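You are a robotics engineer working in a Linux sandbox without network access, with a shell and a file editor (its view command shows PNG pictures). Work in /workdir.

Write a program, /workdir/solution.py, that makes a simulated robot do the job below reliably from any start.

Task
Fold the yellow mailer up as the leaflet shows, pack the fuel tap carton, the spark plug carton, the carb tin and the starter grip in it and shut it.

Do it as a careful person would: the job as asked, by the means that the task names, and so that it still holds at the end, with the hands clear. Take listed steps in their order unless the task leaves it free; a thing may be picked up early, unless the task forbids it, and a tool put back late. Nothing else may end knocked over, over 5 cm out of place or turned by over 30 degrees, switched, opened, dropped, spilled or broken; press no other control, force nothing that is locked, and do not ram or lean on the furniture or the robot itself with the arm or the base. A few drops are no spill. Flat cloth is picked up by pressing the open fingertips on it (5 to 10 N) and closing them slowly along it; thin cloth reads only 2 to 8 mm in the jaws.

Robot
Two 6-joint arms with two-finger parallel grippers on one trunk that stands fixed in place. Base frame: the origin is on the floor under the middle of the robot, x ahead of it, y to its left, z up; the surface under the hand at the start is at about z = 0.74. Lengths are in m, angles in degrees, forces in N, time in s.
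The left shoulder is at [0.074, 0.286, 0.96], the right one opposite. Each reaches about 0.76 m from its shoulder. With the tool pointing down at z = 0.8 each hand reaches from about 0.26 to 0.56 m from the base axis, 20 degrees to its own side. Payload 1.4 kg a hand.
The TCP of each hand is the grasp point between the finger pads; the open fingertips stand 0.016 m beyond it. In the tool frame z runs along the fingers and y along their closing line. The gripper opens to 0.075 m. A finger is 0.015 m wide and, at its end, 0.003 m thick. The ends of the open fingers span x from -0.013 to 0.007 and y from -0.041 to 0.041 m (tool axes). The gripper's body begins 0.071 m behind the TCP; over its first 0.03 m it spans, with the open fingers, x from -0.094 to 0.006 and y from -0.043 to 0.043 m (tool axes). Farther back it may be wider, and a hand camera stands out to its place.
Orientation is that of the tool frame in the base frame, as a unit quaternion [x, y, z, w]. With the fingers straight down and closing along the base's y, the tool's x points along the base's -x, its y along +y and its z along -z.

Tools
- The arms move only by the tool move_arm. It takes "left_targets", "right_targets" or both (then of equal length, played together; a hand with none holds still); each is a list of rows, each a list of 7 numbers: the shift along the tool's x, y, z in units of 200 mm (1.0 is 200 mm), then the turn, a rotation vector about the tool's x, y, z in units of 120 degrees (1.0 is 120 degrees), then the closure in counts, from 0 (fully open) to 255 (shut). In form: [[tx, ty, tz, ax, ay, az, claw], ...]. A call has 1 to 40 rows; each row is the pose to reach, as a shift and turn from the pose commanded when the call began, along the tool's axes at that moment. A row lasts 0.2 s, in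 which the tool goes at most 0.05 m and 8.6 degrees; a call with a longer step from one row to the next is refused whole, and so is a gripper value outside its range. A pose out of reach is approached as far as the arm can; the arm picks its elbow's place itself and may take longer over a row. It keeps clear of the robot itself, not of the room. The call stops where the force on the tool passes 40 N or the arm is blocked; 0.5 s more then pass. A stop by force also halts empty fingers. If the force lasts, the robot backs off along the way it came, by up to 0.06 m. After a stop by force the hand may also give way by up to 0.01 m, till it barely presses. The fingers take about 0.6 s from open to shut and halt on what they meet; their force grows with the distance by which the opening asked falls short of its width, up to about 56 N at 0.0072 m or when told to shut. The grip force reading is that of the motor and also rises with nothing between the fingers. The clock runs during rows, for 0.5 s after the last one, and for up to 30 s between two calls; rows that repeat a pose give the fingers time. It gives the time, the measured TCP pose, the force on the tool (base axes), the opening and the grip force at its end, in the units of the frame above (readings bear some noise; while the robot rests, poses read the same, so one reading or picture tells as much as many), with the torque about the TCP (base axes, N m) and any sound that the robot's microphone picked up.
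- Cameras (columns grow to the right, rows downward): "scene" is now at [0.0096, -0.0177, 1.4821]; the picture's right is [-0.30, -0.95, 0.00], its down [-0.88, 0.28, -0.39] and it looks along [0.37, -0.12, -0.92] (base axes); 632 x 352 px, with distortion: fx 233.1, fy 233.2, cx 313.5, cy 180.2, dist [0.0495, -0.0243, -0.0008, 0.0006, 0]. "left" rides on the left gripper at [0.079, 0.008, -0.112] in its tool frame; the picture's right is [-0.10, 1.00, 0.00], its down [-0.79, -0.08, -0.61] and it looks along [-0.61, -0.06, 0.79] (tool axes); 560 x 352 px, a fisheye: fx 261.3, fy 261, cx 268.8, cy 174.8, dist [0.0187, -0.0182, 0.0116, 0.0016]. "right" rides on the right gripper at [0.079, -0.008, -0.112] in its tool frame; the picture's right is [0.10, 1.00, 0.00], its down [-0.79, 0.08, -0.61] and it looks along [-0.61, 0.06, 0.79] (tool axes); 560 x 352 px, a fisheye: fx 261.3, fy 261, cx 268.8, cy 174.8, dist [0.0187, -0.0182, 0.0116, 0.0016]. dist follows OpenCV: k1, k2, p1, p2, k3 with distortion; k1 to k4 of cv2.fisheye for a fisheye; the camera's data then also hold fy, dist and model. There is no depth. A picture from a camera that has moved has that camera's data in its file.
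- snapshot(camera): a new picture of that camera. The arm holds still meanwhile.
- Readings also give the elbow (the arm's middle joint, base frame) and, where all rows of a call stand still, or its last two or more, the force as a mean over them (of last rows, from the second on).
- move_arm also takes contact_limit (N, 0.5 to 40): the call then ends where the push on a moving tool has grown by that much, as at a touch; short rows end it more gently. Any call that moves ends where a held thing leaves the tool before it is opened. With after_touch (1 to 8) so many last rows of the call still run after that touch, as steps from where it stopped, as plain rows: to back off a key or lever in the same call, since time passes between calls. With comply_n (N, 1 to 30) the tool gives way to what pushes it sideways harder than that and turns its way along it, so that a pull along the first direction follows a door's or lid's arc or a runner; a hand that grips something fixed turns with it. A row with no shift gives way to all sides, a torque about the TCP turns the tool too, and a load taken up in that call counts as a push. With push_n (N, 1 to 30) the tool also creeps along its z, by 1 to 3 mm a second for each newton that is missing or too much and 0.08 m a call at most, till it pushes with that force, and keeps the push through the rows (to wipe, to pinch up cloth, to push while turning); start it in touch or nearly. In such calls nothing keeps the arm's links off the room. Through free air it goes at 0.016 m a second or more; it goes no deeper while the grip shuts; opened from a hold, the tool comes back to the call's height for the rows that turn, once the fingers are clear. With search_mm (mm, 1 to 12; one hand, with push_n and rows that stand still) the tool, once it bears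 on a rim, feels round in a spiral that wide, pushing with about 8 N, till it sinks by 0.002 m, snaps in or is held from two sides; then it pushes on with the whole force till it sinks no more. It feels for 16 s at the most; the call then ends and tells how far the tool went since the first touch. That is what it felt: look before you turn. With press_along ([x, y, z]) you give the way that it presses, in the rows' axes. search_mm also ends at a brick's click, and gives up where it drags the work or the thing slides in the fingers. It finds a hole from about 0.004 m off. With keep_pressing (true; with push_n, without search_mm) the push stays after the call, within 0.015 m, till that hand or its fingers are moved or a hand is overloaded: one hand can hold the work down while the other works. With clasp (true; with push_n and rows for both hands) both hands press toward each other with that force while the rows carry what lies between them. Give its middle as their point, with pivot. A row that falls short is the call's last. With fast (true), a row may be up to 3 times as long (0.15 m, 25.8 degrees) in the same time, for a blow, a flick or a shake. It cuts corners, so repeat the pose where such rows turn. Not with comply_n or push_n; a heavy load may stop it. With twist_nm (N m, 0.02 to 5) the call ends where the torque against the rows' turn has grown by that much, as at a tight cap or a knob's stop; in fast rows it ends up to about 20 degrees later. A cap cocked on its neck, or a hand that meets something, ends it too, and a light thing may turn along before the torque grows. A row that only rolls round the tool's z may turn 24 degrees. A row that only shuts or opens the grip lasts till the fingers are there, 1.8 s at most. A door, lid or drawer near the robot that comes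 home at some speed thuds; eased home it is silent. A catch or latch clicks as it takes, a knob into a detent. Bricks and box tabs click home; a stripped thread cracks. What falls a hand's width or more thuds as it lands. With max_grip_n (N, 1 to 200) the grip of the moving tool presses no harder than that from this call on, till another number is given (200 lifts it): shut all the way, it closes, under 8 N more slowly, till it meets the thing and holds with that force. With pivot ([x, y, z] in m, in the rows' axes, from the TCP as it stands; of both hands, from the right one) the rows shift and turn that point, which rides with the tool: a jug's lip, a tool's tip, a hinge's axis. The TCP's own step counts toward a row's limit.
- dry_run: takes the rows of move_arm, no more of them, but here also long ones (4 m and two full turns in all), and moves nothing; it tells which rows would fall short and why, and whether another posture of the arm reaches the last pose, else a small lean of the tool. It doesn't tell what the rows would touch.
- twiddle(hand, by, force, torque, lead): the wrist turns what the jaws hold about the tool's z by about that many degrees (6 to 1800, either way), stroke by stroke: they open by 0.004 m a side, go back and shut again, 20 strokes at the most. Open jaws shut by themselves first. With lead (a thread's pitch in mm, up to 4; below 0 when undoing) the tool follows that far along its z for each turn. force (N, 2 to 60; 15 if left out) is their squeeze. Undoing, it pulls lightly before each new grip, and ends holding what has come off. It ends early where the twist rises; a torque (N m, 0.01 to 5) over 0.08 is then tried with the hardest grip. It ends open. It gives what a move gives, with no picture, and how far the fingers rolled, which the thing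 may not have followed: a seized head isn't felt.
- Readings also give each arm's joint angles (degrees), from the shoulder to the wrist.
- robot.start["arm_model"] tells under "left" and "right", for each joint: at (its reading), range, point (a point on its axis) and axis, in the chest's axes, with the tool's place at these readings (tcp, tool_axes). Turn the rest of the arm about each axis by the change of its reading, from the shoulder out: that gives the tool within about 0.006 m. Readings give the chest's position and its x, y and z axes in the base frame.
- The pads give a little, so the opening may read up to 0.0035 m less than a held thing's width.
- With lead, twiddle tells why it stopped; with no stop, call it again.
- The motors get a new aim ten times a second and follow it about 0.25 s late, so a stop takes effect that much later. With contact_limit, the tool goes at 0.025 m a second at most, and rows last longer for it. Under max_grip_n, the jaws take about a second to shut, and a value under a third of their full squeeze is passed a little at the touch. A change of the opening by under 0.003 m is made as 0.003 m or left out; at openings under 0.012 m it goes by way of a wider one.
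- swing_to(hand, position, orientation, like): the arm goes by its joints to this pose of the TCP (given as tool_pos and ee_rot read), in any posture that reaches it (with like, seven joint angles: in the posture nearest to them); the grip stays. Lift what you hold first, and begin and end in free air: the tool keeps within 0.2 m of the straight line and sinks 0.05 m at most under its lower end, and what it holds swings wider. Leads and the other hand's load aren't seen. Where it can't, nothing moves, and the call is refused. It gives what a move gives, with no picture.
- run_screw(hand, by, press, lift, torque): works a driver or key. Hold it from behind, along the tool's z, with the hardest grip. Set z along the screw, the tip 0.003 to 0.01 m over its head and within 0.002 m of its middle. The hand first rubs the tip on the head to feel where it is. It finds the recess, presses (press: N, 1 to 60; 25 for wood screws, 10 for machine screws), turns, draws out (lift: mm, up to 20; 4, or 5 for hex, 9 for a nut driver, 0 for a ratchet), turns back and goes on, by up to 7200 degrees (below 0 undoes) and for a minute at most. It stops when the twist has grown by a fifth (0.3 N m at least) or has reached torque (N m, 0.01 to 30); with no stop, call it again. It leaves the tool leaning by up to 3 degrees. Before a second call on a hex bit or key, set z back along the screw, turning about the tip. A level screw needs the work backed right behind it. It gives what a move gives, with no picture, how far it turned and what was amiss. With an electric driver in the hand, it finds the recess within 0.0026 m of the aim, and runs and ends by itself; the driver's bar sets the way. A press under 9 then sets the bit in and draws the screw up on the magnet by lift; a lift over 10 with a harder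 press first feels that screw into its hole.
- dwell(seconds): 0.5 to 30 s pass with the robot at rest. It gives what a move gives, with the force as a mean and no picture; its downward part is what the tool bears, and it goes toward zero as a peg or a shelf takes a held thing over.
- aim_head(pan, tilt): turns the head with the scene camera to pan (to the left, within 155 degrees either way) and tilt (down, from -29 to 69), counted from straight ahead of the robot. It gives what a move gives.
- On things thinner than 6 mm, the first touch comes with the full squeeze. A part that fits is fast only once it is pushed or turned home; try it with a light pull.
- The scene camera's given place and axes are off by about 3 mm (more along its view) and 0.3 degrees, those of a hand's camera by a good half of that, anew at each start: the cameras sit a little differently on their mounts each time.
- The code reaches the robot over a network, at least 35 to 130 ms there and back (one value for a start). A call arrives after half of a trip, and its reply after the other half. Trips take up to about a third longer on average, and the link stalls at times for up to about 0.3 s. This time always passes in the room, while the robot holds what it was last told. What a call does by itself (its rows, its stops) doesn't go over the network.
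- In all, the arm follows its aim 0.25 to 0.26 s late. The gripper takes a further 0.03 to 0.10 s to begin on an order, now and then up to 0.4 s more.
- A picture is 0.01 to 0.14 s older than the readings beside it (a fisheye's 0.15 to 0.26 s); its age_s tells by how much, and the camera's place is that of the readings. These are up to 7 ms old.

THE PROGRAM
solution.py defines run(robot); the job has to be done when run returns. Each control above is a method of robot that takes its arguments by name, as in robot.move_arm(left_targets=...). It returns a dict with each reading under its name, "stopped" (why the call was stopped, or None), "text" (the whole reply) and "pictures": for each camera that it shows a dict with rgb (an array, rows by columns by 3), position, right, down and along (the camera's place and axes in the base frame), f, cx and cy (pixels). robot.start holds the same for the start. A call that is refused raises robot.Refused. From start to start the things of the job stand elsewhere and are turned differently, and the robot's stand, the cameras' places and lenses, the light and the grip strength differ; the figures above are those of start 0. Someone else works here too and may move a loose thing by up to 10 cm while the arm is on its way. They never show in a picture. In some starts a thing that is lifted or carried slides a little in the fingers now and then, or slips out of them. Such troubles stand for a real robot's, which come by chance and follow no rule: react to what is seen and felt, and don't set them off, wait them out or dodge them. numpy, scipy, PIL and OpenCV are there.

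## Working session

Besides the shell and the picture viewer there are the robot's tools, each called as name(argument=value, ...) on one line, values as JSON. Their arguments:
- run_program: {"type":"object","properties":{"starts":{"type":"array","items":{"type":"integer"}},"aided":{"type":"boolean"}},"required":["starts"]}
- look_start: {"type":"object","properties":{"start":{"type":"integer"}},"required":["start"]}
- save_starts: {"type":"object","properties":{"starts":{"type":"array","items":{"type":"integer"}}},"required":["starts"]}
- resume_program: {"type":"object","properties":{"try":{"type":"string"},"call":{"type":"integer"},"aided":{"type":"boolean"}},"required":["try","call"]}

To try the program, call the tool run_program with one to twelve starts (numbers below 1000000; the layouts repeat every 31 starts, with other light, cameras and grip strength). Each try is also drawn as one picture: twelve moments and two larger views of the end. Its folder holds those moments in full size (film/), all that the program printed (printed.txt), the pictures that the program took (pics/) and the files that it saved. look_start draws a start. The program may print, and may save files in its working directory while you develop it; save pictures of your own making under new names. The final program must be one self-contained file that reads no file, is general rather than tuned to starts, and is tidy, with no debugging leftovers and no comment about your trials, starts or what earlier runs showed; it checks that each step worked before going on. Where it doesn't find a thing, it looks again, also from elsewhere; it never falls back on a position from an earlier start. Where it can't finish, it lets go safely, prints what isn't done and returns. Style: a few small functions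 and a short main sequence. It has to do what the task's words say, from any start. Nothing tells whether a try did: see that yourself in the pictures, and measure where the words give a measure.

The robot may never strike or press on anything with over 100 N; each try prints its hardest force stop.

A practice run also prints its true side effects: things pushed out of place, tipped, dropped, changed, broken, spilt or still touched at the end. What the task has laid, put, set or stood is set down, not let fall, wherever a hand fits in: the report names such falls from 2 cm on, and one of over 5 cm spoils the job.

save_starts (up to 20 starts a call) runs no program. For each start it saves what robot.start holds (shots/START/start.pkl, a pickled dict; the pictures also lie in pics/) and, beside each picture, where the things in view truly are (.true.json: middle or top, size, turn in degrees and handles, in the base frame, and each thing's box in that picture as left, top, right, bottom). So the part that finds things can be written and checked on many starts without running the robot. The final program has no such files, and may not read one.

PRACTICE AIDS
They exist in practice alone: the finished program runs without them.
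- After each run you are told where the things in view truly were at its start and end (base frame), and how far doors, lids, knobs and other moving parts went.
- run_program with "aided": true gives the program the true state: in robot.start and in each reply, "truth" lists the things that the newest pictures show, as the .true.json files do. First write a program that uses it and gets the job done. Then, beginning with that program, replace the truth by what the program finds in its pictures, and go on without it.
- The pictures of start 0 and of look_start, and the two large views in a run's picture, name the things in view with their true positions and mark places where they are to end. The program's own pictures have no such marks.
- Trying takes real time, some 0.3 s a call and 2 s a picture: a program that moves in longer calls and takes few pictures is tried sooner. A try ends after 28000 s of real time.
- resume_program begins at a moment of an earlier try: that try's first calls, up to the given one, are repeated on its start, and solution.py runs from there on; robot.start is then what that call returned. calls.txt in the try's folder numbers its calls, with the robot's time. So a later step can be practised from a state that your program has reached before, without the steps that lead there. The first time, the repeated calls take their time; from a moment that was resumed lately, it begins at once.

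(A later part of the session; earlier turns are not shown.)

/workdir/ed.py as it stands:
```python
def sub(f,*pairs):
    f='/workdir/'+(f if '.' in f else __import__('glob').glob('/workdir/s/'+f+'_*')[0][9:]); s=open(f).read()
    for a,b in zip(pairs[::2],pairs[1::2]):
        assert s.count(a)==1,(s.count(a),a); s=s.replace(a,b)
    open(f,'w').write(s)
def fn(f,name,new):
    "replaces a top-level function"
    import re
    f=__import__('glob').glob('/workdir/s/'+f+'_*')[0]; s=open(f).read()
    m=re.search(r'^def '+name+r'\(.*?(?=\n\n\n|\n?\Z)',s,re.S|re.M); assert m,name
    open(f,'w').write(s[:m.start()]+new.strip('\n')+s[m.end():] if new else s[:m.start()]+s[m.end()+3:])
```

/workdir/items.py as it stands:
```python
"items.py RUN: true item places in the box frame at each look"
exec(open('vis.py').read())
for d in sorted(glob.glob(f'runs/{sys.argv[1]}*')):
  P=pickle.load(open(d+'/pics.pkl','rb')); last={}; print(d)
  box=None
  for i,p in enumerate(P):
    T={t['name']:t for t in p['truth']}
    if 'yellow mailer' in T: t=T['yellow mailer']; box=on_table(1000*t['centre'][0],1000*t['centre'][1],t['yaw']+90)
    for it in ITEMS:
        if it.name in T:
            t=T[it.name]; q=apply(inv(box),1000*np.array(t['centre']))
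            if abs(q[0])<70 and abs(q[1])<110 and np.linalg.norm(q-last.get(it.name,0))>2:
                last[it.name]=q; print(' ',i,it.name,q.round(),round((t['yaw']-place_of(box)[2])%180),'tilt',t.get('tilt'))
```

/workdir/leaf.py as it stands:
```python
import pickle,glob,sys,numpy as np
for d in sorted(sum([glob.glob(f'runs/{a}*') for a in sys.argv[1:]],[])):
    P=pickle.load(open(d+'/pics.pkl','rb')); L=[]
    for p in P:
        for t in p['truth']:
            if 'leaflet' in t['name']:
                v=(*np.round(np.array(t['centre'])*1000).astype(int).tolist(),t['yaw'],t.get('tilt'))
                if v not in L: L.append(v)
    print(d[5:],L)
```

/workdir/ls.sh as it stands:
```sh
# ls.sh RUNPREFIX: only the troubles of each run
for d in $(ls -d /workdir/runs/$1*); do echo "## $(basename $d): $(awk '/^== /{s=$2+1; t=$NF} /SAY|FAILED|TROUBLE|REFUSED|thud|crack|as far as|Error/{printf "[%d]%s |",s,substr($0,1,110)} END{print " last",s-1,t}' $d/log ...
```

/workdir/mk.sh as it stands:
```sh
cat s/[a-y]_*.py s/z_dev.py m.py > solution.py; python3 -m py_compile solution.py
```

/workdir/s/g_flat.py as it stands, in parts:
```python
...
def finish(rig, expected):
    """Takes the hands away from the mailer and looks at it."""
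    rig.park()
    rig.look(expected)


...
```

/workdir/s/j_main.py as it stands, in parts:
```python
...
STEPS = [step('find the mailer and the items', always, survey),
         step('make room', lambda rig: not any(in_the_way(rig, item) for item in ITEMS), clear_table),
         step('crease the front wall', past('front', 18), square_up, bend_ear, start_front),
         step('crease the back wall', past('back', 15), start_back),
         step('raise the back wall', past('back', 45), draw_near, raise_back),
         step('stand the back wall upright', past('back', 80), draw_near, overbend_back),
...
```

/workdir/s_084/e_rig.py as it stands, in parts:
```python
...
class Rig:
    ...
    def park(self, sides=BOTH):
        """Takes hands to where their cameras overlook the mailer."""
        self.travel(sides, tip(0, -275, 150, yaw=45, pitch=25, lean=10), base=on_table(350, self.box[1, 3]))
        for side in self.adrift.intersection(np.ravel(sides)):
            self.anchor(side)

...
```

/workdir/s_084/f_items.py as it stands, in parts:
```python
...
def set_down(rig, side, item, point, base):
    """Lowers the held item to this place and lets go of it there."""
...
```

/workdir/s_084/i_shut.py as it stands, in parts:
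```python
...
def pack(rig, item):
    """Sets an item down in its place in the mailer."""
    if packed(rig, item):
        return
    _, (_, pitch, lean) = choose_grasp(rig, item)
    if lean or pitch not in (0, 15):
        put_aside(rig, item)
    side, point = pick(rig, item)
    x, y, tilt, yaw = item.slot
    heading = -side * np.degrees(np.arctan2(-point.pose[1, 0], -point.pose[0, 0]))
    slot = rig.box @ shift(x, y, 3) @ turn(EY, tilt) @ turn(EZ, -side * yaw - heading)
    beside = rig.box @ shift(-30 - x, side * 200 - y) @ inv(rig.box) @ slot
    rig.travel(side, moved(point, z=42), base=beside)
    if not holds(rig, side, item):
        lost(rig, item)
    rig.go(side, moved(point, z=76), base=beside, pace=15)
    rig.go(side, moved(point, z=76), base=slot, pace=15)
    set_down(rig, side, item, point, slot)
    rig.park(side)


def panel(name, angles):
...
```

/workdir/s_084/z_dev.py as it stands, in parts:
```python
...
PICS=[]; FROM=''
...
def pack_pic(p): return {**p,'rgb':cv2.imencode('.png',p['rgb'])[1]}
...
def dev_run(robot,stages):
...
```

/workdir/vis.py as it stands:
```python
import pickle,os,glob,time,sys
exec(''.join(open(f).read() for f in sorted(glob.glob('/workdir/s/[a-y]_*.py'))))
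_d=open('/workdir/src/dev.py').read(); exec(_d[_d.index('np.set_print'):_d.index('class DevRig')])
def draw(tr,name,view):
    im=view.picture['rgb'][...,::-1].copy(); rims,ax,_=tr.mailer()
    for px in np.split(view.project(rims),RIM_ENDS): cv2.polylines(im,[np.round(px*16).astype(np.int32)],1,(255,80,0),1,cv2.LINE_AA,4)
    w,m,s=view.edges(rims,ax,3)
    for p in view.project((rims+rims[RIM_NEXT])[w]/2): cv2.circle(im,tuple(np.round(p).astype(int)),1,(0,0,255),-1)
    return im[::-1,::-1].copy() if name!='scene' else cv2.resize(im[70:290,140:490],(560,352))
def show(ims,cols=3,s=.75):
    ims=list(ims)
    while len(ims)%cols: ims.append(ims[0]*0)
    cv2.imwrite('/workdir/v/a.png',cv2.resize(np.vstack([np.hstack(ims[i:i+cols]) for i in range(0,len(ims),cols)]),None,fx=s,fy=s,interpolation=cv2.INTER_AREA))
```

run_program(starts=[52,53,54,55,56,57,58,59,60,61], aided=true)

```text
start 52: the program ran to its end; ended at 1219 s after 557 calls; force stops 0; side effects: none; picture: runs/085_start52/film.png
truly, at the start (base frame, m): yellow mailer middle [0.403, -0.139, 0.741], turned -80.0 degrees; fuel tap carton middle [0.324, -0.492, 0.751], turned 114.0 degrees; yellow mailer inside top [0.407, -0.138, 0.743], turned -80.0 degrees; spark plug carton middle [0.497, 0.282, 0.751], turned -159.0 degrees; carb tin middle [0.407, -0.448, 0.749], turned -174.0 degrees; starter grip middle [0.604, 0.124, 0.749], turned 77.0 degrees; yellow mailer right front ear middle [0.331, -0.288, 0.741], turned to -0.0 degrees (shut 90.0, open 0.0); yellow mailer front wall middle [0.307, -0.156, 0.741], turned to 0.0 degrees (shut 90.0, open 0.0); yellow mailer right outer wall middle [0.427, -0.277, 0.741], turned to 0.0 degrees (shut 90.0, open 0.0); yellow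 mailer right wall top middle [0.434, -0.311, 0.741], turned to 0.0 degrees (shut 90.0, open 0.0); yellow mailer right inner wall middle [0.439, -0.345, 0.741], turned to 0.0 degrees (shut 90.0, open 0.0); yellow mailer right back ear middle [0.522, -0.255, 0.741], turned to 0.0 degrees (shut 90.0, open 0.0); yellow mailer left front ear middle [0.285, -0.023, 0.741], turned to -0.0 degrees (shut 90.0, open 0.0); yellow mailer back wall middle [0.5, -0.122, 0.741], turned to -0.0 degrees (shut 90.0, open 0.0); yellow mailer left outer wall middle [0.379, -0.001, 0.741], turned to 0.0 degrees (shut 90.0, open 0.0); yellow mailer left wall top middle [0.373, 0.033, 0.741], turned to 0.0 degrees (shut 90.0, open 0.0)
truly, at the end (base frame, m): yellow mailer left wall top middle [0.414, 0.101, 0.805], turned to 83.9 degrees (shut 90.0, open 0.0); yellow mailer right wall top middle [0.418, -0.11, 0.805], turned to 85.2 degrees (shut 90.0, open 0.0); yellow mailer left outer wall middle [0.414, 0.104, 0.773], turned to 89.6 degrees (shut 90.0, open 0.0); yellow mailer left lid wing middle [0.414, 0.089, 0.779], turned to 98.3 degrees (shut 90.0, open 0.0); yellow mailer left inner wall middle [0.414, 0.097, 0.774], turned to 95.4 degrees (shut 90.0, open 0.0); yellow mailer right outer wall middle [0.418, -0.113, 0.773], turned to 89.6 degrees (shut 90.0, open 0.0); yellow mailer right lid wing middle [0.417, -0.098, 0.779], turned to 98.1 degrees (shut 90.0, open 0.0); yellow mailer right inner wall middle [0.417, -0.106, 0.774], turned to 94.2 degrees (shut 90.0, open 0.0); yellow mailer lid middle [0.416, -0.005, 0.802], turned to 91.0 degrees (shut 90.0, open 0.0); yellow mailer back wall middle [0.482, -0.003, 0.773], turned to 91.0 degrees (shut 90.0, open 0.0);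 yellow mailer front wall middle [0.349, -0.006, 0.773], turned to 89.3 degrees (shut 90.0, open 0.0)
truly, parts that move: yellow mailer right front ear turns from 90 (shut) to 0 (open) degrees: -0 at the start, -0 to 172 on the way, 89.7 at the end; yellow mailer front wall turns from 90 (shut) to 0 (open) degrees: 0 at the start, 0 to 92.1 on the way, 89.3 at the end; yellow mailer right outer wall turns from 90 (shut) to 0 (open) degrees: 0 at the start, 0 to 90.8 on the way, 89.6 at the end; yellow mailer right wall top turns from 90 (shut) to 0 (open) degrees: 0 at the start, -0.8 to 99.1 on the way, 85.2 at the end; yellow mailer right inner wall turns from 90 (shut) to 0 (open) degrees: 0 at the start, 0 to 110.5 on the way, 94.2 at the end; yellow mailer right back ear turns from 90 (shut) to 0 (open) degrees: 0 at the start, -27.8 to 155.5 on the way, 89.6 at the end; yellow mailer left front ear turns from 90 (shut) to 0 (open) degrees: -0 at the start, -0 to 168.4 on the way, 89.6 at the end; yellow mailer back wall turns from 90 (shut) to 0 (open) degrees: -0 at the start, -3.1 to 147.7 on the way, 91 at the end

start 53: the program ran to its end; ended at 1250 s after 578 calls; force stops 0; side effects: none; picture: runs/085_start53/film.png
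truly, at the start (base frame, m): yellow mailer middle [0.32, -0.084, 0.741], turned -96.0 degrees; fuel tap carton middle [0.437, -0.338, 0.751], turned -12.0 degrees; yellow mailer inside top [0.324, -0.085, 0.743], turned -96.0 degrees; spark plug carton middle [0.326, 0.247, 0.751], turned -114.0 degrees; carb tin middle [0.548, -0.358, 0.749], turned 140.0 degrees; starter grip middle [0.58, 0.151, 0.749], turned -123.0 degrees; yellow mailer right outer wall middle [0.304, -0.223, 0.741], turned to 0.0 degrees (shut 90.0, open 0.0); yellow mailer right wall top middle [0.301, -0.258, 0.741], turned to 0.0 degrees (shut 90.0, open 0.0); yellow mailer right inner wall middle [0.297, -0.292, 0.741], turned to 0.0 degrees (shut 90.0, open 0.0); yellow mailer right back ear middle [0.401, -0.229, 0.741], turned to 0.0 degrees (shut 90.0, open 0.0); yellow mailer right front ear middle [0.209, -0.207, 0.741], turned to -0.0 degrees (shut 90.0, open 0.0); yellow mailer left front ear middle [0.239, 0.061, 0.741], turned to -0.0 degrees (shut 90.0, open 0.0); yellow mailer left outer wall middle [0.336, 0.055, 0.741], turned to 0.0 degrees (shut 90.0, open 0.0); yellow mailer left wall top middle [0.34, 0.09, 0.741], turned to 0.0 degrees (shut 90.0, open 0.0); yellow mailer back wall middle [0.418, -0.095, 0.741], turned to -0.0 degrees (shut 90.0, open 0.0); yellow mailer left inner wall middle [0.344, 0.124, 0.741], turned to 0.0 degrees (shut 90.0, open 0.0)
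truly, at the end (base frame, m): yellow mailer left wall top middle [0.408, 0.102, 0.805], turned to 82.4 degrees (shut 90.0, open 0.0); yellow mailer right wall top middle [0.412, -0.109, 0.805], turned to 82.9 degrees (shut 90.0, open 0.0); yellow mailer left outer wall middle [0.408, 0.105, 0.773], turned to 89.6 degrees (shut 90.0, open 0.0); yellow mailer left lid wing middle [0.408, 0.092, 0.779], turned to 95.1 degrees (shut 90.0, open 0.0); yellow mailer right outer wall middle [0.412, -0.112, 0.773], turned to 89.6 degrees (shut 90.0, open 0.0); yellow mailer right lid wing middle [0.412, -0.098, 0.779], turned to 95.0 degrees (shut 90.0, open 0.0); yellow mailer left inner wall middle [0.408, 0.098, 0.774], turned to 96.9 degrees (shut 90.0, open 0.0); yellow mailer right inner wall middle [0.412, -0.105, 0.774], turned to 96.4 degrees (shut 90.0, open 0.0); yellow mailer lid middle [0.411, -0.003, 0.802], turned to 91.0 degrees (shut 90.0, open 0.0); yellow mailer back wall middle [0.476, -0.002, 0.773], turned to 91.1 degrees (shut 90.0, open 0.0); yellow mailer front wall middle [0.343, -0.005, 0.773], turned to 89.3 degrees (shut 90.0, open 0.0); mailer leaflet middle [0.745, -0.42, 0.873], turned -81.0 degrees
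truly, parts that move: yellow mailer right outer wall turns from 90 (shut) to 0 (open) degrees: 0 at the start, 0 to 90.8 on the way, 89.6 at the end; yellow mailer right wall top turns from 90 (shut) to 0 (open) degrees: 0 at the start, -0.8 to 99.1 on the way, 82.9 at the end; yellow mailer right inner wall turns from 90 (shut) to 0 (open) degrees: 0 at the start, 0 to 111.3 on the way, 96.4 at the end; yellow mailer right back ear turns from 90 (shut) to 0 (open) degrees: 0 at the start, -27.8 to 156.9 on the way, 89.6 at the end; yellow mailer right front ear turns from 90 (shut) to 0 (open) degrees: -0 at the start, -0 to 172 on the way, 89.6 at the end; yellow mailer left front ear turns from 90 (shut) to 0 (open) degrees: -0 at the start, -0 to 167.3 on the way, 89.6 at the end; yellow mailer left outer wall turns from 90 (shut) to 0 (open) degrees: 0 at the start, -6.9 to 90.5 on the way, 89.6 at the end; yellow mailer left wall top turns from 90 (shut) to 0 (open) degrees: 0 at the start, -0.2 to 99.3 on the way, 82.4 at the end

start 54: the program ran to its end; ended at 1256 s after 599 calls; force stops 0; side effects: none; picture: runs/085_start54/film.png
truly, at the start (base frame, m): yellow mailer middle [0.356, -0.014, 0.741], turned -94.0 degrees; fuel tap carton middle [0.324, -0.367, 0.751], turned 76.0 degrees; yellow mailer inside top [0.36, -0.014, 0.743], turned -94.0 degrees; spark plug carton middle [0.386, 0.325, 0.751], turned -69.0 degrees; carb tin middle [0.591, -0.381, 0.749], turned -37.0 degrees; starter grip middle [0.579, 0.271, 0.749], turned -95.0 degrees; yellow mailer left front ear middle [0.269, 0.128, 0.741], turned to -0.0 degrees (shut 90.0, open 0.0); yellow mailer left outer wall middle [0.366, 0.126, 0.741],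 turned to 0.0 degrees (shut 90.0, open 0.0); yellow mailer left wall top middle [0.369, 0.161, 0.741], turned to 0.0 degrees (shut 90.0, open 0.0); yellow mailer left inner wall middle [0.372, 0.195, 0.741], turned to 0.0 degrees (shut 90.0, open 0.0); yellow mailer front wall middle [0.258, -0.006, 0.741], turned to 0.0 degrees (shut 90.0, open 0.0); yellow mailer right outer wall middle [0.345, -0.153, 0.741], turned to 0.0 degrees (shut 90.0, open 0.0); yellow mailer left back ear middle [0.462, 0.114, 0.741], turned to 0.0 degrees (shut 90.0, open 0.0); yellow mailer right front ear middle [0.249, -0.141, 0.741], turned to -0.0 degrees (shut 90.0, open 0.0); yellow mailer right wall top middle [0.343, -0.188, 0.741], turned to 0.0 degrees (shut 90.0, open 0.0); yellow mailer right inner wall middle [0.34, -0.222, 0.741], turned to 0.0 degrees (shut 90.0, open 0.0)
truly, at the end (base frame, m): yellow mailer left wall top middle [0.407, 0.105, 0.805], turned to 83.1 degrees (shut 90.0, open 0.0); yellow mailer right wall top middle [0.414, -0.105, 0.805], turned to 83.2 degrees (shut 90.0, open 0.0); yellow mailer left outer wall middle [0.407, 0.108, 0.773], turned to 89.6 degrees (shut 90.0, open 0.0); yellow mailer left lid wing middle [0.407, 0.095, 0.779], turned to 94.7 degrees (shut 90.0, open 0.0); yellow mailer right outer wall middle [0.414, -0.109, 0.773], turned to 89.6 degrees (shut 90.0, open 0.0); yellow mailer right lid wing middle [0.413, -0.095, 0.779], turned to 95.7 degrees (shut 90.0, open 0.0); yellow mailer left inner wall middle [0.408, 0.101, 0.774], turned to 96.2 degrees (shut 90.0, open 0.0); yellow mailer right inner wall middle [0.413, -0.101, 0.774], turned to 96.1 degrees (shut 90.0, open 0.0); yellow mailer lid middle [0.411, 0.0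, 0.802], turned to 90.9 degrees (shut 90.0, open 0.0); yellow mailer back wall middle [0.476, 0.002, 0.773], turned to 91.2 degrees (shut 90.0, open 0.0); yellow mailer front wall middle [0.344, -0.002, 0.773], turned to 89.2 degrees (shut 90.0, open 0.0)
truly, parts that move: yellow mailer left front ear turns from 90 (shut) to 0 (open) degrees: -0 at the start, -0 to 172 on the way, 89.6 at the end; yellow mailer left outer wall turns from 90 (shut) to 0 (open) degrees: 0 at the start, -6.8 to 90.5 on the way, 89.6 at the end; yellow mailer left wall top turns from 90 (shut) to 0 (open) degrees: 0 at the start, -0.2 to 99 on the way, 83.1 at the end; yellow mailer left inner wall turns from 90 (shut) to 0 (open) degrees: 0 at the start, 0 to 110 on the way, 96.2 at the end; yellow mailer front wall turns from 90 (shut) to 0 (open) degrees: 0 at the start, 0 to 92.1 on the way, 89.2 at the end; yellow mailer right outer wall turns from 90 (shut) to 0 (open) degrees: 0 at the start, -0.1 to 90.8 on the way, 89.6 at the end; yellow mailer left back ear turns from 90 (shut) to 0 (open) degrees: 0 at the start, -29.8 to 157.7 on the way, 89.6 at the end; yellow mailer right front ear turns from 90 (shut) to 0 (open) degrees: -0 at the start, -0 to 171.6 on the way, 89.6 at the end

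start 55: the program ran to its end; ended at 1282 s after 614 calls; force stops 0; side effects: none; picture: runs/085_start55/film.png
truly, at the start (base frame, m): yellow mailer middle [0.288, -0.054, 0.741], turned -78.0 degrees; fuel tap carton middle [0.296, -0.425, 0.751], turned -106.0 degrees; yellow mailer inside top [0.292, -0.053, 0.743], turned -78.0 degrees; spark plug carton middle [0.269, 0.253, 0.751], turned -153.0 degrees; carb tin middle [0.379, -0.378, 0.749], turned -65.0 degrees; starter grip middle [0.528, 0.183, 0.749], turned -21.0 degrees; yellow mailer right outer wall middle [0.316, -0.191, 0.741], turned to 0.0 degrees (shut 90.0, open 0.0); yellow mailer right wall top middle [0.323, -0.225, 0.741], turned to 0.0 degrees (shut 90.0, open 0.0); yellow mailer left outer wall middle [0.259, 0.083, 0.741], turned to 0.0 degrees (shut 90.0, open 0.0); yellow mailer right inner wall middle [0.33, -0.259, 0.741], turned to 0.0 degrees (shut 90.0, open 0.0); yellow mailer left wall top middle [0.252, 0.117, 0.741], turned to 0.0 degrees (shut 90.0, open 0.0); yellow mailer right back ear middle [0.41, -0.166, 0.741], turned to 0.0 degrees (shut 90.0, open 0.0); yellow mailer left inner wall middle [0.245, 0.151, 0.741], turned to 0.0 degrees (shut 90.0, open 0.0); yellow mailer left back ear middle [0.355, 0.098, 0.741], turned to 0.0 degrees (shut 90.0, open 0.0); yellow mailer left front ear middle [0.166, 0.058, 0.741], turned to -0.0 degrees (shut 90.0, open 0.0); yellow mailer right front ear middle [0.22, -0.206, 0.741], turned to -0.0 degrees (shut 90.0, open 0.0)
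truly, at the end (base frame, m): yellow mailer right wall top middle [0.422, -0.081, 0.805], turned to 83.6 degrees (shut 90.0, open 0.0); yellow mailer left wall top middle [0.42, 0.129, 0.805], turned to 82.2 degrees (shut 90.0, open 0.0); yellow mailer right outer wall middle [0.422, -0.084, 0.773], turned to 89.6 degrees (shut 90.0, open 0.0); yellow mailer right lid wing middle [0.421, -0.07, 0.779], turned to 97.4 degrees (shut 90.0, open 0.0); yellow mailer right inner wall middle [0.422, -0.077, 0.774], turned to 95.7 degrees (shut 90.0, open 0.0); yellow mailer left outer wall middle [0.42, 0.133, 0.773], turned to 89.6 degrees (shut 90.0, open 0.0); yellow mailer left lid wing middle [0.42, 0.119, 0.779], turned to 95.3 degrees (shut 90.0, open 0.0); yellow mailer left inner wall middle [0.42, 0.126, 0.774], turned to 97.1 degrees (shut 90.0, open 0.0); yellow mailer lid middle [0.421, 0.024, 0.802], turned to 91.1 degrees (shut 90.0, open 0.0); yellow mailer back wall middle [0.487, 0.025, 0.773], turned to 90.9 degrees (shut 90.0, open 0.0); yellow mailer front wall middle [0.354, 0.024, 0.773], turned to 89.4 degrees (shut 90.0, open 0.0); mailer leaflet middle [0.623, -0.444, 0.873], turned -98.0 degrees
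truly, parts that move: yellow mailer right outer wall turns from 90 (shut) to 0 (open) degrees: 0 at the start, 0 to 90.8 on the way, 89.6 at the end; yellow mailer right wall top turns from 90 (shut) to 0 (open) degrees: 0 at the start, -0.8 to 99 on the way, 83.6 at the end; yellow mailer left outer wall turns from 90 (shut) to 0 (open) degrees: 0 at the start, -6.3 to 90.5 on the way, 89.6 at the end; yellow mailer right inner wall turns from 90 (shut) to 0 (open) degrees: 0 at the start, 0 to 110.9 on the way, 95.7 at the end; yellow mailer left wall top turns from 90 (shut) to 0 (open) degrees: 0 at the start, -0.2 to 99.2 on the way, 82.2 at the end; yellow mailer right back ear turns from 90 (shut) to 0 (open) degrees: 0 at the start, -26.3 to 155 on the way, 89.6 at the end; yellow mailer left inner wall turns from 90 (shut) to 0 (open) degrees: 0 at the start, 0 to 111 on the way, 97.1 at the end; yellow mailer left back ear turns from 90 (shut) to 0 (open) degrees: 0 at the start, -27.9 to 153.6 on the way, 89.6 at the end

start 56: the program ran to its end; ended at 1256 s after 593 calls; force stops 0; side effects: none; picture: runs/085_start56/film.png
truly, at the start (base frame, m): yellow mailer middle [0.376, 0.031, 0.741], turned -78.0 degrees; fuel tap carton middle [0.23, -0.135, 0.751], turned -94.0 degrees; yellow mailer inside top [0.38, 0.032, 0.743], turned -78.0 degrees; spark plug carton middle [0.241, 0.338, 0.751], turned 129.0 degrees; carb tin middle [0.359, -0.288, 0.749], turned -43.0 degrees; starter grip middle [0.462, 0.272, 0.749], turned -67.0 degrees; yellow mailer right front ear middle [0.31, -0.121, 0.741], turned to -0.0 degrees (shut 90.0, open 0.0); yellow mailer left wall top middle [0.338, 0.202, 0.741], turned to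 0.0 degrees (shut 90.0, open 0.0); yellow mailer left inner wall middle [0.331, 0.235, 0.741], turned to 0.0 degrees (shut 90.0, open 0.0); yellow mailer left outer wall middle [0.346, 0.168, 0.741], turned to 0.0 degrees (shut 90.0, open 0.0); yellow mailer left back ear middle [0.441, 0.183, 0.741], turned to 0.0 degrees (shut 90.0, open 0.0); yellow mailer right outer wall middle [0.406, -0.106, 0.741], turned to 0.0 degrees (shut 90.0, open 0.0); yellow mailer right wall top middle [0.413, -0.14, 0.741], turned to 0.0 degrees (shut 90.0, open 0.0); yellow mailer front wall middle [0.28, 0.01, 0.741], turned to 0.0 degrees (shut 90.0, open 0.0); yellow mailer right inner wall middle [0.42, -0.173, 0.741], turned to 0.0 degrees (shut 90.0, open 0.0); yellow mailer left front ear middle [0.252, 0.142, 0.741], turned to -0.0 degrees (shut 90.0, open 0.0)
truly, at the end (base frame, m): yellow mailer right wall top middle [0.419, -0.034, 0.805], turned to 83.0 degrees (shut 90.0, open 0.0); yellow mailer left wall top middle [0.417, 0.176, 0.805], turned to 81.7 degrees (shut 90.0, open 0.0); yellow mailer right lid wing middle [0.419, -0.024, 0.779], turned to 94.2 degrees (shut 90.0, open 0.0); yellow mailer right outer wall middle [0.419, -0.037, 0.773], turned to 89.6 degrees (shut 90.0, open 0.0); yellow mailer right inner wall middle [0.419, -0.03, 0.774], turned to 96.3 degrees (shut 90.0, open 0.0); yellow mailer left outer wall middle [0.417, 0.18, 0.773], turned to 89.6 degrees (shut 90.0, open 0.0); yellow mailer left lid wing middle [0.417, 0.166, 0.779], turned to 94.5 degrees (shut 90.0, open 0.0); yellow mailer left inner wall middle [0.417, 0.173, 0.774], turned to 97.6 degrees (shut 90.0, open 0.0); yellow mailer lid middle [0.418, 0.071, 0.802], turned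 to 91.0 degrees (shut 90.0, open 0.0); yellow mailer back wall middle [0.484, 0.072, 0.773], turned to 91.1 degrees (shut 90.0, open 0.0); yellow mailer front wall middle [0.351, 0.07, 0.773], turned to 89.3 degrees (shut 90.0, open 0.0); mailer leaflet middle [0.644, -0.356, 0.873], turned -102.0 degrees
truly, parts that move: yellow mailer right front ear turns from 90 (shut) to 0 (open) degrees: -0 at the start, -0 to 172 on the way, 89.6 at the end; yellow mailer left wall top turns from 90 (shut) to 0 (open) degrees: 0 at the start, -0.2 to 99.1 on the way, 81.7 at the end; yellow mailer left inner wall turns from 90 (shut) to 0 (open) degrees: 0 at the start, 0 to 109.8 on the way, 97.6 at the end; yellow mailer left outer wall turns from 90 (shut) to 0 (open) degrees: 0 at the start, -7.2 to 90.5 on the way, 89.6 at the end; yellow mailer left back ear turns from 90 (shut) to 0 (open) degrees: 0 at the start, -28.2 to 157 on the way, 89.6 at the end; yellow mailer right outer wall turns from 90 (shut) to 0 (open) degrees: 0 at the start, -0.1 to 90.8 on the way, 89.6 at the end; yellow mailer right wall top turns from 90 (shut) to 0 (open) degrees: 0 at the start, -0.7 to 99 on the way, 83 at the end; yellow mailer front wall turns from 90 (shut) to 0 (open) degrees: 0 at the start, 0 to 92.1 on the way, 89.3 at the end

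start 57: the program ran to its end; ended at 1320 s after 632 calls; force stops 0; side effects: none; picture: runs/085_start57/film.png
truly, at the start (base frame, m): yellow mailer middle [0.282, -0.008, 0.741], turned -121.0 degrees; fuel tap carton middle [0.287, -0.351, 0.751], turned 138.0 degrees; yellow mailer inside top [0.285, -0.01, 0.743], turned -121.0 degrees; spark plug carton middle [0.34, 0.292, 0.751], turned -135.0 degrees; carb tin middle [0.423, -0.327, 0.749], turned 149.0 degrees; starter grip middle [0.558, 0.16, 0.749], turned -40.0 degrees; yellow mailer left outer wall middle [0.354, 0.112, 0.741], turned to 0.0 degrees (shut 90.0, open 0.0); yellow mailer left wall top middle [0.372, 0.141, 0.741], turned to 0.0 degrees (shut 90.0, open 0.0); yellow mailer left front ear middle [0.268, 0.157, 0.741], turned to -0.0 degrees (shut 90.0, open 0.0); yellow mailer left inner wall middle [0.389, 0.171, 0.741], turned to 0.0 degrees (shut 90.0, open 0.0); yellow mailer left back ear middle [0.434, 0.057, 0.741], turned to 0.0 degrees (shut 90.0, open 0.0); yellow mailer front wall middle [0.198, 0.042, 0.741], turned to 0.0 degrees (shut 90.0, open 0.0); yellow mailer back wall middle [0.366, -0.059, 0.741], turned to -0.0 degrees (shut 90.0, open 0.0); yellow mailer right back ear middle [0.295, -0.174, 0.741], turned to 0.0 degrees (shut 90.0, open 0.0); yellow mailer right outer wall middle [0.209, -0.128, 0.741], turned to 0.0 degrees (shut 90.0, open 0.0); yellow mailer right lid wing middle [0.387, -0.213, 0.741], turned to 0.0 degrees (shut 90.0, open 0.0)
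truly, at the end (base frame, m): yellow mailer left wall top middle [0.418, 0.106, 0.805], turned to 82.8 degrees (shut 90.0, open 0.0); yellow mailer right wall top middle [0.421, -0.105, 0.805], turned to 83.5 degrees (shut 90.0, open 0.0); yellow mailer left outer wall middle [0.418, 0.109, 0.773], turned to 89.6 degrees (shut 90.0, open 0.0); yellow mailer left lid wing middle [0.418, 0.094, 0.779], turned to 97.8 degrees (shut 90.0, open 0.0); yellow mailer right outer wall middle [0.421, -0.108, 0.773], turned to 89.6 degrees (shut 90.0, open 0.0); yellow mailer left inner wall middle [0.418, 0.102, 0.774], turned to 96.5 degrees (shut 90.0, open 0.0); yellow mailer right lid wing middle [0.42, -0.093, 0.779], turned to 98.9 degrees (shut 90.0, open 0.0); yellow mailer right inner wall middle [0.421, -0.101, 0.774], turned to 95.8 degrees (shut 90.0, open 0.0); yellow mailer lid middle [0.42, 0.0, 0.802], turned to 90.9 degrees (shut 90.0, open 0.0); yellow mailer back wall middle [0.485, 0.001, 0.773], turned to 91.1 degrees (shut 90.0, open 0.0); yellow mailer front wall middle [0.353, 0.0, 0.773], turned to 89.3 degrees (shut 90.0, open 0.0); mailer leaflet middle [0.688, -0.456, 0.873], turned -83.0 degrees
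truly, parts that move: yellow mailer left outer wall turns from 90 (shut) to 0 (open) degrees: 0 at the start, -5.7 to 90.5 on the way, 89.6 at the end; yellow mailer left wall top turns from 90 (shut) to 0 (open) degrees: 0 at the start, -0.2 to 99.3 on the way, 82.8 at the end; yellow mailer left front ear turns from 90 (shut) to 0 (open) degrees: -0 at the start, -0 to 170.8 on the way, 89.6 at the end; yellow mailer left inner wall turns from 90 (shut) to 0 (open) degrees: 0 at the start, 0 to 111 on the way, 96.5 at the end; yellow mailer left back ear turns from 90 (shut) to 0 (open) degrees: 0 at the start, -24.4 to 154.5 on the way, 89.6 at the end; yellow mailer front wall turns from 90 (shut) to 0 (open) degrees: 0 at the start, 0 to 92.1 on the way, 89.3 at the end; yellow mailer back wall turns from 90 (shut) to 0 (open) degrees: -0 at the start, -5 to 146.2 on the way, 91.1 at the end; yellow mailer right back ear turns from 90 (shut) to 0 (open) degrees: 0 at the start, -24.1 to 154.1 on the way, 89.6 at the end

start 58: the program ran to its end; ended at 1267 s after 588 calls; force stops 0; side effects: none; picture: runs/085_start58/film.png
truly, at the start (base frame, m): yellow mailer middle [0.357, 0.074, 0.741], turned -101.0 degrees; fuel tap carton middle [0.308, -0.282, 0.751], turned 5.0 degrees; yellow mailer inside top [0.361, 0.074, 0.743], turned -101.0 degrees; spark plug carton middle [0.429, 0.371, 0.751], turned -117.0 degrees; carb tin middle [0.457, -0.177, 0.749], turned -3.0 degrees; starter grip middle [0.579, 0.314, 0.749], turned -97.0 degrees; yellow mailer right wall top middle [0.323, -0.097, 0.741], turned to 0.0 degrees (shut 90.0, open 0.0); yellow mailer right inner wall middle [0.316, -0.131, 0.741], turned to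 0.0 degrees (shut 90.0, open 0.0); yellow mailer right outer wall middle [0.33, -0.063, 0.741], turned to 0.0 degrees (shut 90.0, open 0.0); yellow mailer right front ear middle [0.236, -0.039, 0.741], turned to -0.0 degrees (shut 90.0, open 0.0); yellow mailer right back ear middle [0.426, -0.077, 0.741], turned to 0.0 degrees (shut 90.0, open 0.0); yellow mailer right lid wing middle [0.526, -0.082, 0.741], turned to 0.0 degrees (shut 90.0, open 0.0); yellow mailer front wall middle [0.261, 0.094, 0.741], turned to 0.0 degrees (shut 90.0, open 0.0); yellow mailer back wall middle [0.454, 0.055, 0.741], turned to -0.0 degrees (shut 90.0, open 0.0); yellow mailer lid middle [0.548, 0.036, 0.741], turned to -0.0 degrees (shut 90.0, open 0.0); yellow mailer left inner wall middle [0.398, 0.279, 0.741], turned to 0.0 degrees (shut 90.0, open 0.0)
truly, at the end (base frame, m): yellow mailer left wall top middle [0.411, 0.1, 0.805], turned to 82.4 degrees (shut 90.0, open 0.0); yellow mailer right wall top middle [0.418, -0.111, 0.805], turned to 82.3 degrees (shut 90.0, open 0.0); yellow mailer left outer wall middle [0.411, 0.103, 0.773], turned to 89.6 degrees (shut 90.0, open 0.0); yellow mailer left lid wing middle [0.411, 0.089, 0.779], turned to 95.7 degrees (shut 90.0, open 0.0); yellow mailer left inner wall middle [0.411, 0.096, 0.774], turned to 96.9 degrees (shut 90.0, open 0.0); yellow mailer right outer wall middle [0.418, -0.114, 0.773], turned to 89.6 degrees (shut 90.0, open 0.0); yellow mailer right lid wing middle [0.417, -0.101, 0.779], turned to 94.6 degrees (shut 90.0, open 0.0); yellow mailer right inner wall middle [0.418, -0.107, 0.774], turned to 97.0 degrees (shut 90.0, open 0.0); yellow mailer lid middle [0.415, -0.005, 0.802], turned to 90.9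 degrees (shut 90.0, open 0.0); yellow mailer back wall middle [0.48, -0.003, 0.773], turned to 91.1 degrees (shut 90.0, open 0.0); yellow mailer front wall middle [0.348, -0.008, 0.773], turned to 89.3 degrees (shut 90.0, open 0.0); mailer leaflet middle [0.709, -0.247, 0.873], turned -106.0 degrees
truly, parts that move: yellow mailer right wall top turns from 90 (shut) to 0 (open) degrees: 0 at the start, -0.7 to 98.9 on the way, 82.3 at the end; yellow mailer right inner wall turns from 90 (shut) to 0 (open) degrees: 0 at the start, 0 to 111.2 on the way, 97 at the end; yellow mailer right outer wall turns from 90 (shut) to 0 (open) degrees: 0 at the start, 0 to 90.7 on the way, 89.6 at the end; yellow mailer right front ear turns from 90 (shut) to 0 (open) degrees: -0 at the start, -0 to 169.7 on the way, 89.6 at the end; yellow mailer right back ear turns from 90 (shut) to 0 (open) degrees: 0 at the start, -25.2 to 152.4 on the way, 89.6 at the end; yellow mailer right lid wing turns from 90 (shut) to 0 (open) degrees: 0 at the start, 0 to 165.6 on the way, 94.6 at the end; yellow mailer front wall turns from 90 (shut) to 0 (open) degrees: 0 at the start, 0 to 92.1 on the way, 89.3 at the end; yellow mailer back wall turns from 90 (shut) to 0 (open) degrees: -0 at the start, -4.1 to 146.6 on the way, 91.1 at the end

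start 59: the program ran to its end; ended at 1242 s after 585 calls; force stops 0; side effects: none; picture: runs/085_start59/film.png
truly, at the start (base frame, m): yellow mailer middle [0.357, 0.023, 0.741], turned -74.0 degrees; fuel tap carton middle [0.482, -0.29, 0.751], turned 97.0 degrees; yellow mailer inside top [0.361, 0.024, 0.743], turned -74.0 degrees; spark plug carton middle [0.38, 0.327, 0.751], turned 72.0 degrees; carb tin middle [0.569, -0.125, 0.749], turned 68.0 degrees; starter grip middle [0.477, 0.318, 0.749], turned 29.0 degrees; yellow mailer right inner wall middle [0.416, -0.178, 0.741], turned to 0.0 degrees (shut 90.0, open 0.0); yellow mailer left inner wall middle [0.299, 0.224, 0.741], turned to 0.0 degrees (shut 90.0, open 0.0); yellow mailer right wall top middle [0.406, -0.145, 0.741], turned to 0.0 degrees (shut 90.0, open 0.0); yellow mailer left wall top middle [0.309, 0.191, 0.741], turned to 0.0 degrees (shut 90.0, open 0.0); yellow mailer right front ear middle [0.302, -0.133, 0.741], turned to -0.0 degrees (shut 90.0, open 0.0); yellow mailer right outer wall middle [0.396, -0.111, 0.741], turned to 0.0 degrees (shut 90.0, open 0.0); yellow mailer left back ear middle [0.413, 0.18, 0.741], turned to 0.0 degrees (shut 90.0, open 0.0); yellow mailer left outer wall middle [0.318, 0.158, 0.741], turned to 0.0 degrees (shut 90.0, open 0.0)
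truly, at the end (base frame, m): yellow mailer left wall top middle [0.412, 0.099, 0.805], turned to 81.6 degrees (shut 90.0, open 0.0); yellow mailer right wall top middle [0.42, -0.111, 0.805], turned to 82.7 degrees (shut 90.0, open 0.0); yellow mailer left outer wall middle [0.411, 0.103, 0.773], turned to 89.6 degrees (shut 90.0, open 0.0); yellow mailer left lid wing middle [0.412, 0.088, 0.779], turned to 97.9 degrees (shut 90.0, open 0.0); yellow mailer left inner wall middle [0.412, 0.096, 0.774], turned to 97.7 degrees (shut 90.0, open 0.0); yellow mailer right outer wall middle [0.42, -0.114, 0.773], turned to 89.6 degrees (shut 90.0, open 0.0); yellow mailer right lid wing middle [0.419, -0.1, 0.779], turned to 95.8 degrees (shut 90.0, open 0.0); yellow mailer right inner wall middle [0.42, -0.107, 0.774], turned to 96.6 degrees (shut 90.0, open 0.0); yellow mailer lid middle [0.416, -0.006, 0.802], turned to 91.1 degrees (shut 90.0, open 0.0); yellow mailer back wall middle [0.482, -0.003, 0.773], turned to 91.0 degrees (shut 90.0, open 0.0); yellow mailer front wall middle [0.349, -0.008, 0.773], turned to 89.3 degrees (shut 90.0, open 0.0); mailer leaflet middle [0.799, -0.334, 0.873], turned -96.0 degrees
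truly, parts that move: yellow mailer right inner wall turns from 90 (shut) to 0 (open) degrees: 0 at the start, 0 to 109 on the way, 96.6 at the end; yellow mailer left inner wall turns from 90 (shut) to 0 (open) degrees: 0 at the start, 0 to 110.6 on the way, 97.7 at the end; yellow mailer right wall top turns from 90 (shut) to 0 (open) degrees: 0 at the start, -0.7 to 99.3 on the way, 82.7 at the end; yellow mailer left wall top turns from 90 (shut) to 0 (open) degrees: 0 at the start, -0.2 to 99.1 on the way, 81.6 at the end; yellow mailer right front ear turns from 90 (shut) to 0 (open) degrees: -0 at the start, -0 to 168.6 on the way, 89.6 at the end; yellow mailer right outer wall turns from 90 (shut) to 0 (open) degrees: 0 at the start, 0 to 90.7 on the way, 89.6 at the end; yellow mailer left back ear turns from 90 (shut) to 0 (open) degrees: 0 at the start, -30.1 to 157.1 on the way, 89.6 at the end; yellow mailer left outer wall turns from 90 (shut) to 0 (open) degrees: 0 at the start, -5.9 to 90.5 on the way, 89.6 at the end

start 60: the program ran to its end; ended at 1218 s after 567 calls; force stops 0; side effects: none; picture: runs/085_start60/film.png
truly, at the start (base frame, m): yellow mailer middle [0.351, -0.126, 0.741], turned -68.0 degrees; fuel tap carton middle [0.493, -0.44, 0.751], turned -98.0 degrees; yellow mailer inside top [0.354, -0.124, 0.743], turned -68.0 degrees; spark plug carton middle [0.627, 0.141, 0.751], turned -74.0 degrees; carb tin middle [0.381, -0.433, 0.749], turned -147.0 degrees; starter grip middle [0.443, 0.277, 0.749], turned 32.0 degrees; yellow mailer right front ear middle [0.312, -0.287, 0.741], turned to -0.0 degrees (shut 90.0, open 0.0); yellow mailer right outer wall middle [0.404, -0.256, 0.741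], turned to 0.0 degrees (shut 90.0, open 0.0); yellow mailer front wall middle [0.26, -0.163, 0.741], turned to 0.0 degrees (shut 90.0, open 0.0); yellow mailer right wall top middle [0.417, -0.288, 0.741], turned to 0.0 degrees (shut 90.0, open 0.0); yellow mailer right inner wall middle [0.43, -0.319, 0.741], turned to 0.0 degrees (shut 90.0, open 0.0); yellow mailer right back ear middle [0.491, -0.214, 0.741], turned to 0.0 degrees (shut 90.0, open 0.0); yellow mailer back wall middle [0.441, -0.089, 0.741], turned to -0.0 degrees (shut 90.0, open 0.0); yellow mailer left front ear middle [0.21, -0.038, 0.741], turned to -0.0 degrees (shut 90.0, open 0.0); yellow mailer left outer wall middle [0.297, 0.004, 0.741], turned to 0.0 degrees (shut 90.0, open 0.0); yellow mailer right lid wing middle [0.578, -0.163, 0.741], turned to 0.0 degrees (shut 90.0, open 0.0)
truly, at the end (base frame, m): yellow mailer right wall top middle [0.417, -0.111, 0.805], turned to 82.1 degrees (shut 90.0, open 0.0); yellow mailer left wall top middle [0.412, 0.1, 0.805], turned to 80.8 degrees (shut 90.0, open 0.0); yellow mailer right outer wall middle [0.417, -0.114, 0.773], turned to 89.6 degrees (shut 90.0, open 0.0); yellow mailer right lid wing middle [0.416, -0.1, 0.779], turned to 95.4 degrees (shut 90.0, open 0.0); yellow mailer left outer wall middle [0.412, 0.103, 0.773], turned to 89.6 degrees (shut 90.0, open 0.0); yellow mailer right inner wall middle [0.417, -0.107, 0.774], turned to 97.1 degrees (shut 90.0, open 0.0); yellow mailer left lid wing middle [0.412, 0.089, 0.779], turned to 95.6 degrees (shut 90.0, open 0.0); yellow mailer left inner wall middle [0.412, 0.096, 0.775], turned to 98.5 degrees (shut 90.0, open 0.0); yellow mailer lid middle [0.415, -0.005, 0.802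], turned to 90.9 degrees (shut 90.0, open 0.0); yellow mailer back wall middle [0.48, -0.004, 0.773], turned to 91.1 degrees (shut 90.0, open 0.0); yellow mailer front wall middle [0.347, -0.007, 0.773], turned to 89.2 degrees (shut 90.0, open 0.0); mailer leaflet middle [0.749, -0.444, 0.873], turned -92.0 degrees
truly, parts that move: yellow mailer right front ear turns from 90 (shut) to 0 (open) degrees: -0 at the start, -0 to 171.5 on the way, 89.6 at the end; yellow mailer right outer wall turns from 90 (shut) to 0 (open) degrees: 0 at the start, 0 to 90.8 on the way, 89.6 at the end; yellow mailer front wall turns from 90 (shut) to 0 (open) degrees: 0 at the start, 0 to 92.1 on the way, 89.2 at the end; yellow mailer right wall top turns from 90 (shut) to 0 (open) degrees: 0 at the start, -0.7 to 98.8 on the way, 82.1 at the end; yellow mailer right inner wall turns from 90 (shut) to 0 (open) degrees: 0 at the start, 0 to 110.9 on the way, 97.1 at the end; yellow mailer right back ear turns from 90 (shut) to 0 (open) degrees: 0 at the start, -21.1 to 154.6 on the way, 89.6 at the end; yellow mailer back wall turns from 90 (shut) to 0 (open) degrees: -0 at the start, -3.1 to 145.1 on the way, 91.1 at the end; yellow mailer left front ear turns from 90 (shut) to 0 (open) degrees: -0 at the start, -0 to 166.8 on the way, 89.6 at the end

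start 61: the program ran to its end; ended at 1257 s after 570 calls; force stops 0; side effects: none; picture: runs/085_start61/film.png
truly, at the start (base frame, m): yellow mailer middle [0.287, 0.043, 0.741], turned -88.0 degrees; fuel tap carton middle [0.488, -0.164, 0.751], turned 13.0 degrees; yellow mailer inside top [0.291, 0.043, 0.743], turned -88.0 degrees; spark plug carton middle [0.279, 0.38, 0.751], turned -49.0 degrees; carb tin middle [0.425, -0.287, 0.749], turned -100.0 degrees; starter grip middle [0.52, 0.256, 0.749], turned 153.0 degrees; yellow mailer left wall top middle [0.28, 0.218, 0.741], turned to 0.0 degrees (shut 90.0, open 0.0); yellow mailer left inner wall middle [0.279, 0.252, 0.741], turned to 0.0 degrees (shut 90.0, open 0.0); yellow mailer left outer wall middle [0.281, 0.183, 0.741], turned to 0.0 degrees (shut 90.0, open 0.0); yellow mailer left back ear middle [0.378, 0.182, 0.741], turned to 0.0 degrees (shut 90.0, open 0.0); yellow mailer right outer wall middle [0.293, -0.097, 0.741], turned to 0.0 degrees (shut 90.0, open 0.0); yellow mailer left front ear middle [0.185, 0.174, 0.741], turned to -0.0 degrees (shut 90.0, open 0.0); yellow mailer right wall top middle [0.294, -0.131, 0.741], turned to 0.0 degrees (shut 90.0, open 0.0); yellow mailer right front ear middle [0.196, -0.095, 0.741], turned to -0.0 degrees (shut 90.0, open 0.0); yellow mailer left lid wing middle [0.478, 0.172, 0.741], turned to 0.0 degrees (shut 90.0, open 0.0); yellow mailer right inner wall middle [0.296, -0.166, 0.741], turned to 0.0 degrees (shut 90.0, open 0.0)
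truly, at the end (base frame, m): yellow mailer left wall top middle [0.407, 0.174, 0.805], turned to 83.6 degrees (shut 90.0, open 0.0); yellow mailer right wall top middle [0.413, -0.037, 0.805], turned to 83.9 degrees (shut 90.0, open 0.0); yellow mailer left outer wall middle [0.407, 0.177, 0.773], turned to 89.6 degrees (shut 90.0, open 0.0); yellow mailer left lid wing middle [0.407, 0.163, 0.779], turned to 96.0 degrees (shut 90.0, open 0.0); yellow mailer right outer wall middle [0.413, -0.04, 0.773], turned to 89.6 degrees (shut 90.0, open 0.0); yellow mailer right lid wing middle [0.412, -0.025, 0.779], turned to 98.4 degrees (shut 90.0, open 0.0); yellow mailer left inner wall middle [0.407, 0.17, 0.774], turned to 95.7 degrees (shut 90.0, open 0.0); yellow mailer right inner wall middle [0.413, -0.033, 0.774], turned to 95.4 degrees (shut 90.0, open 0.0); yellow mailer lid middle [0.41, 0.068, 0.802], turned to 91.0 degrees (shut 90.0, open 0.0); yellow mailer back wall middle [0.476, 0.07, 0.773], turned to 91.1 degrees (shut 90.0, open 0.0); yellow mailer front wall middle [0.343, 0.066, 0.773], turned to 89.3 degrees (shut 90.0, open 0.0); mailer leaflet middle [0.688, -0.32, 0.873], turned -87.0 degrees
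truly, parts that move: yellow mailer left wall top turns from 90 (shut) to 0 (open) degrees: 0 at the start, -0.2 to 99.2 on the way, 83.6 at the end; yellow mailer left inner wall turns from 90 (shut) to 0 (open) degrees: 0 at the start, 0 to 109 on the way, 95.7 at the end; yellow mailer left outer wall turns from 90 (shut) to 0 (open) degrees: 0 at the start, -7.2 to 90.5 on the way, 89.6 at the end; yellow mailer left back ear turns from 90 (shut) to 0 (open) degrees: 0 at the start, -24.4 to 154.2 on the way, 89.6 at the end; yellow mailer right outer wall turns from 90 (shut) to 0 (open) degrees: 0 at the start, 0 to 90.8 on the way, 89.6 at the end; yellow mailer left front ear turns from 90 (shut) to 0 (open) degrees: -0 at the start, -0 to 171 on the way, 89.6 at the end; yellow mailer right wall top turns from 90 (shut) to 0 (open) degrees: 0 at the start, -0.7 to 98.4 on the way, 83.9 at the end; yellow mailer right front ear turns from 90 (shut) to 0 (open) degrees: -0 at the start, -0 to 172 on the way, 89.6 at the end
```

```bash
cd /workdir; sh ls.sh 085; grep -n "def pack" s/*.py; python3 leaf.py 085 | cut -c1-120; python3 items.py 085 2>&1 | awk '/^runs/{printf "\n%s",$0; next}{gsub(/  +/," "); printf " |%s",substr($0,4)}' | sed 's/carton//g; s/ tilt 0//g; s/\.//g' | cut -c1-330; tail -4 runs/085_start52/log.txt; grep -c click runs/085_*/log.txt
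```

```text
## 085_start52:  last 23 t1219
## 085_start53:  last 23 t1250
## 085_start54:  last 23 t1256
## 085_start55: [16] SAY the carb tin slipped out of the fingers | last 23 t1282
## 085_start56:  last 23 t1256
## 085_start57: [1] SAY the spark plug carton slipped out of the fingers | last 23 t1320
## 085_start58:  last 23 t1267
## 085_start59:  last 23 t1242
## 085_start60:  last 23 t1218
## 085_start61:  last 23 t1257
s/i_shut.py:3:def packed(rig, item):
s/i_shut.py:7:def pack(rig, item):
s/z_dev.py:77:def pack_pic(p): return {**p,'rgb':cv2.imencode('.png',p['rgb'])[1]}
085_start52 []
085_start53 [(745, -420, 873, -81.0, 0)]
085_start54 []
085_start55 [(623, -444, 873, -98.0, 0)]
085_start56 [(644, -356, 873, -102.0, 0)]
085_start57 [(688, -456, 873, -83.0, 0)]
085_start58 [(709, -247, 873, -106.0, 0)]
085_start59 [(799, -334, 873, -96.0, 0)]
085_start60 [(749, -444, 873, -92.0, 0)]
085_start61 [(688, -320, 873, -87.0, 0)]

runs/085_start52 | fuel tap  [ 18 -43 14] 90 | carb tin [-29 -49 12] 7 | starter grip [20 37 12] 90 | spark plug  [-25 29 14] 90 | carb tin [-31 -47 12] 6 | spark plug  [-27 29 14] 90
runs/085_start53 | fuel tap  [ 19 -41 14] 93 | carb tin [-29 -49 12] 140 | starter grip [19 38 12] 89 | spark plug  [-26 27 14] 91 | fuel tap  [ 17 -42 14] 93 | carb tin [-32 -49 12] 139
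runs/085_start54 | fuel tap  [ 18 -38 14] 88 | carb tin [-31 -49 12] 145 | starter grip [20 38 12] 89 | spark plug  [-26 30 14] 90 | starter grip [19 40 12] 89 | spark plug  [-28 31 14] 89 | carb tin [-34 -48 12] 144
runs/085_start55 | fuel tap  [ 18 -40 14] 89 | carb tin [-31 -48 12] 106 | starter grip [20 38 12] 89 | spark plug  [-25 32 14] 90 | starter grip [18 38 12] 89 | spark plug  [-27 31 14] 90 | fuel tap  [ 16 -39 14] 90
runs/085_start56 | fuel tap  [ 14 -43 14] 89 | carb tin [-32 -49 12] 137 | starter grip [20 39 12] 88 | spark plug  [-26 31 14] 90 | starter grip [18 40 12] 88
runs/085_start57 | fuel tap  [ 18 -42 14] 93 | carb tin [-30 -49 12] 148 | starter grip [20 39 12] 91 | spark plug  [-25 31 14] 90 | carb tin [-28 -51 12] 150
runs/085_start58 | fuel tap  [ 16 -41 14] 88 | carb tin [-30 -51 12] 177 | starter grip [21 38 12] 89 | spark plug  [-25 30 14] 90 | fuel tap  [ 14 -42 14] 88 | carb tin [-33 -51 12] 177
runs/085_start59 | fuel tap  [ 17 -42 14] 89 | carb tin [-33 -50 12] 68 | starter grip [19 38 12] 90 | spark plug  [-25 29 14] 90 | carb tin [-36 -50 12] 68 | starter grip [16 38 12] 91 | spark plug  [-27 30 14] 90
runs/085_start60 | fuel tap  [ 18 -39 14] 90 | carb tin [-29 -49 12] 29 | starter grip [22 38 12] 89 | spark plug  [-25 39 14] 90 | carb tin [-31 -48 12] 29 | starter grip [20 38 12] 89 | spark plug  [-27 39 14] 91
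runs/085_start61 | fuel tap  [ 18 -40 14] 90 | carb tin [-28 -50 12] 81 | starter grip [21 36 12] 90 | spark plug  [-26 27 14] 90 | carb tin [-30 -49 12] 80 | spark plug  [-28 28 14] 89
  . 548 R [-58 38 64] e [0 -8 -5] w 71
  . 550 R [-58 38 136] e [0 -2 -4] w 70
 look33 c556 [418 -6 1] err[-1 -1 0] mis0.02 lid=88/91 tuck=94 Lw=92/98 Rw=92/98
== 23 shut the lid c557 t1219
runs/085_start52/log.txt:2
runs/085_start53/log.txt:2
runs/085_start54/log.txt:2
runs/085_start55/log.txt:2
runs/085_start56/log.txt:2
runs/085_start57/log.txt:2
runs/085_start58/log.txt:2
runs/085_start59/log.txt:2
runs/085_start60/log.txt:2
runs/085_start61/log.txt:2
```

```bash
cd /workdir; python3 - <<'E'
from ed import *
sub('i','''    set_down(rig, side, item, point, slot)
    rig.park(side)
''','''    set_down(rig, side, item, point, slot)
    sight(rig, side, item)
    finish(rig, {})
''')
E
cat > m.py <<'E'
FROM='085_start'
_sight=sight
def sight(rig,side,item):
    r=_sight(rig,side,item); PICS.append(dict(pics={n:pack_pic(v.picture) for n,v in rig.V.items()},poses={n:v.pose for n,v in rig.V.items()},truth=list(rig.robot.truth.values()),q={k:a.q for k,a in rig.arms.items()},item=item.name,place=rig.places[item],state=rig.eye.state.copy())); return r
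def run(robot): dev_run(robot,STEPS[:19])
E
sed -i "s/FROM='085_start'/FROM='085_start54'/" m.py; sh mk.sh; grep '^== 14' runs/085_start5[456]/log.txt
```

```text
runs/085_start54/log.txt:== 14 roll the left wall in c446 t891
runs/085_start55/log.txt:== 14 roll the left wall in c408 t851
runs/085_start56/log.txt:== 14 roll the left wall in c427 t868
```

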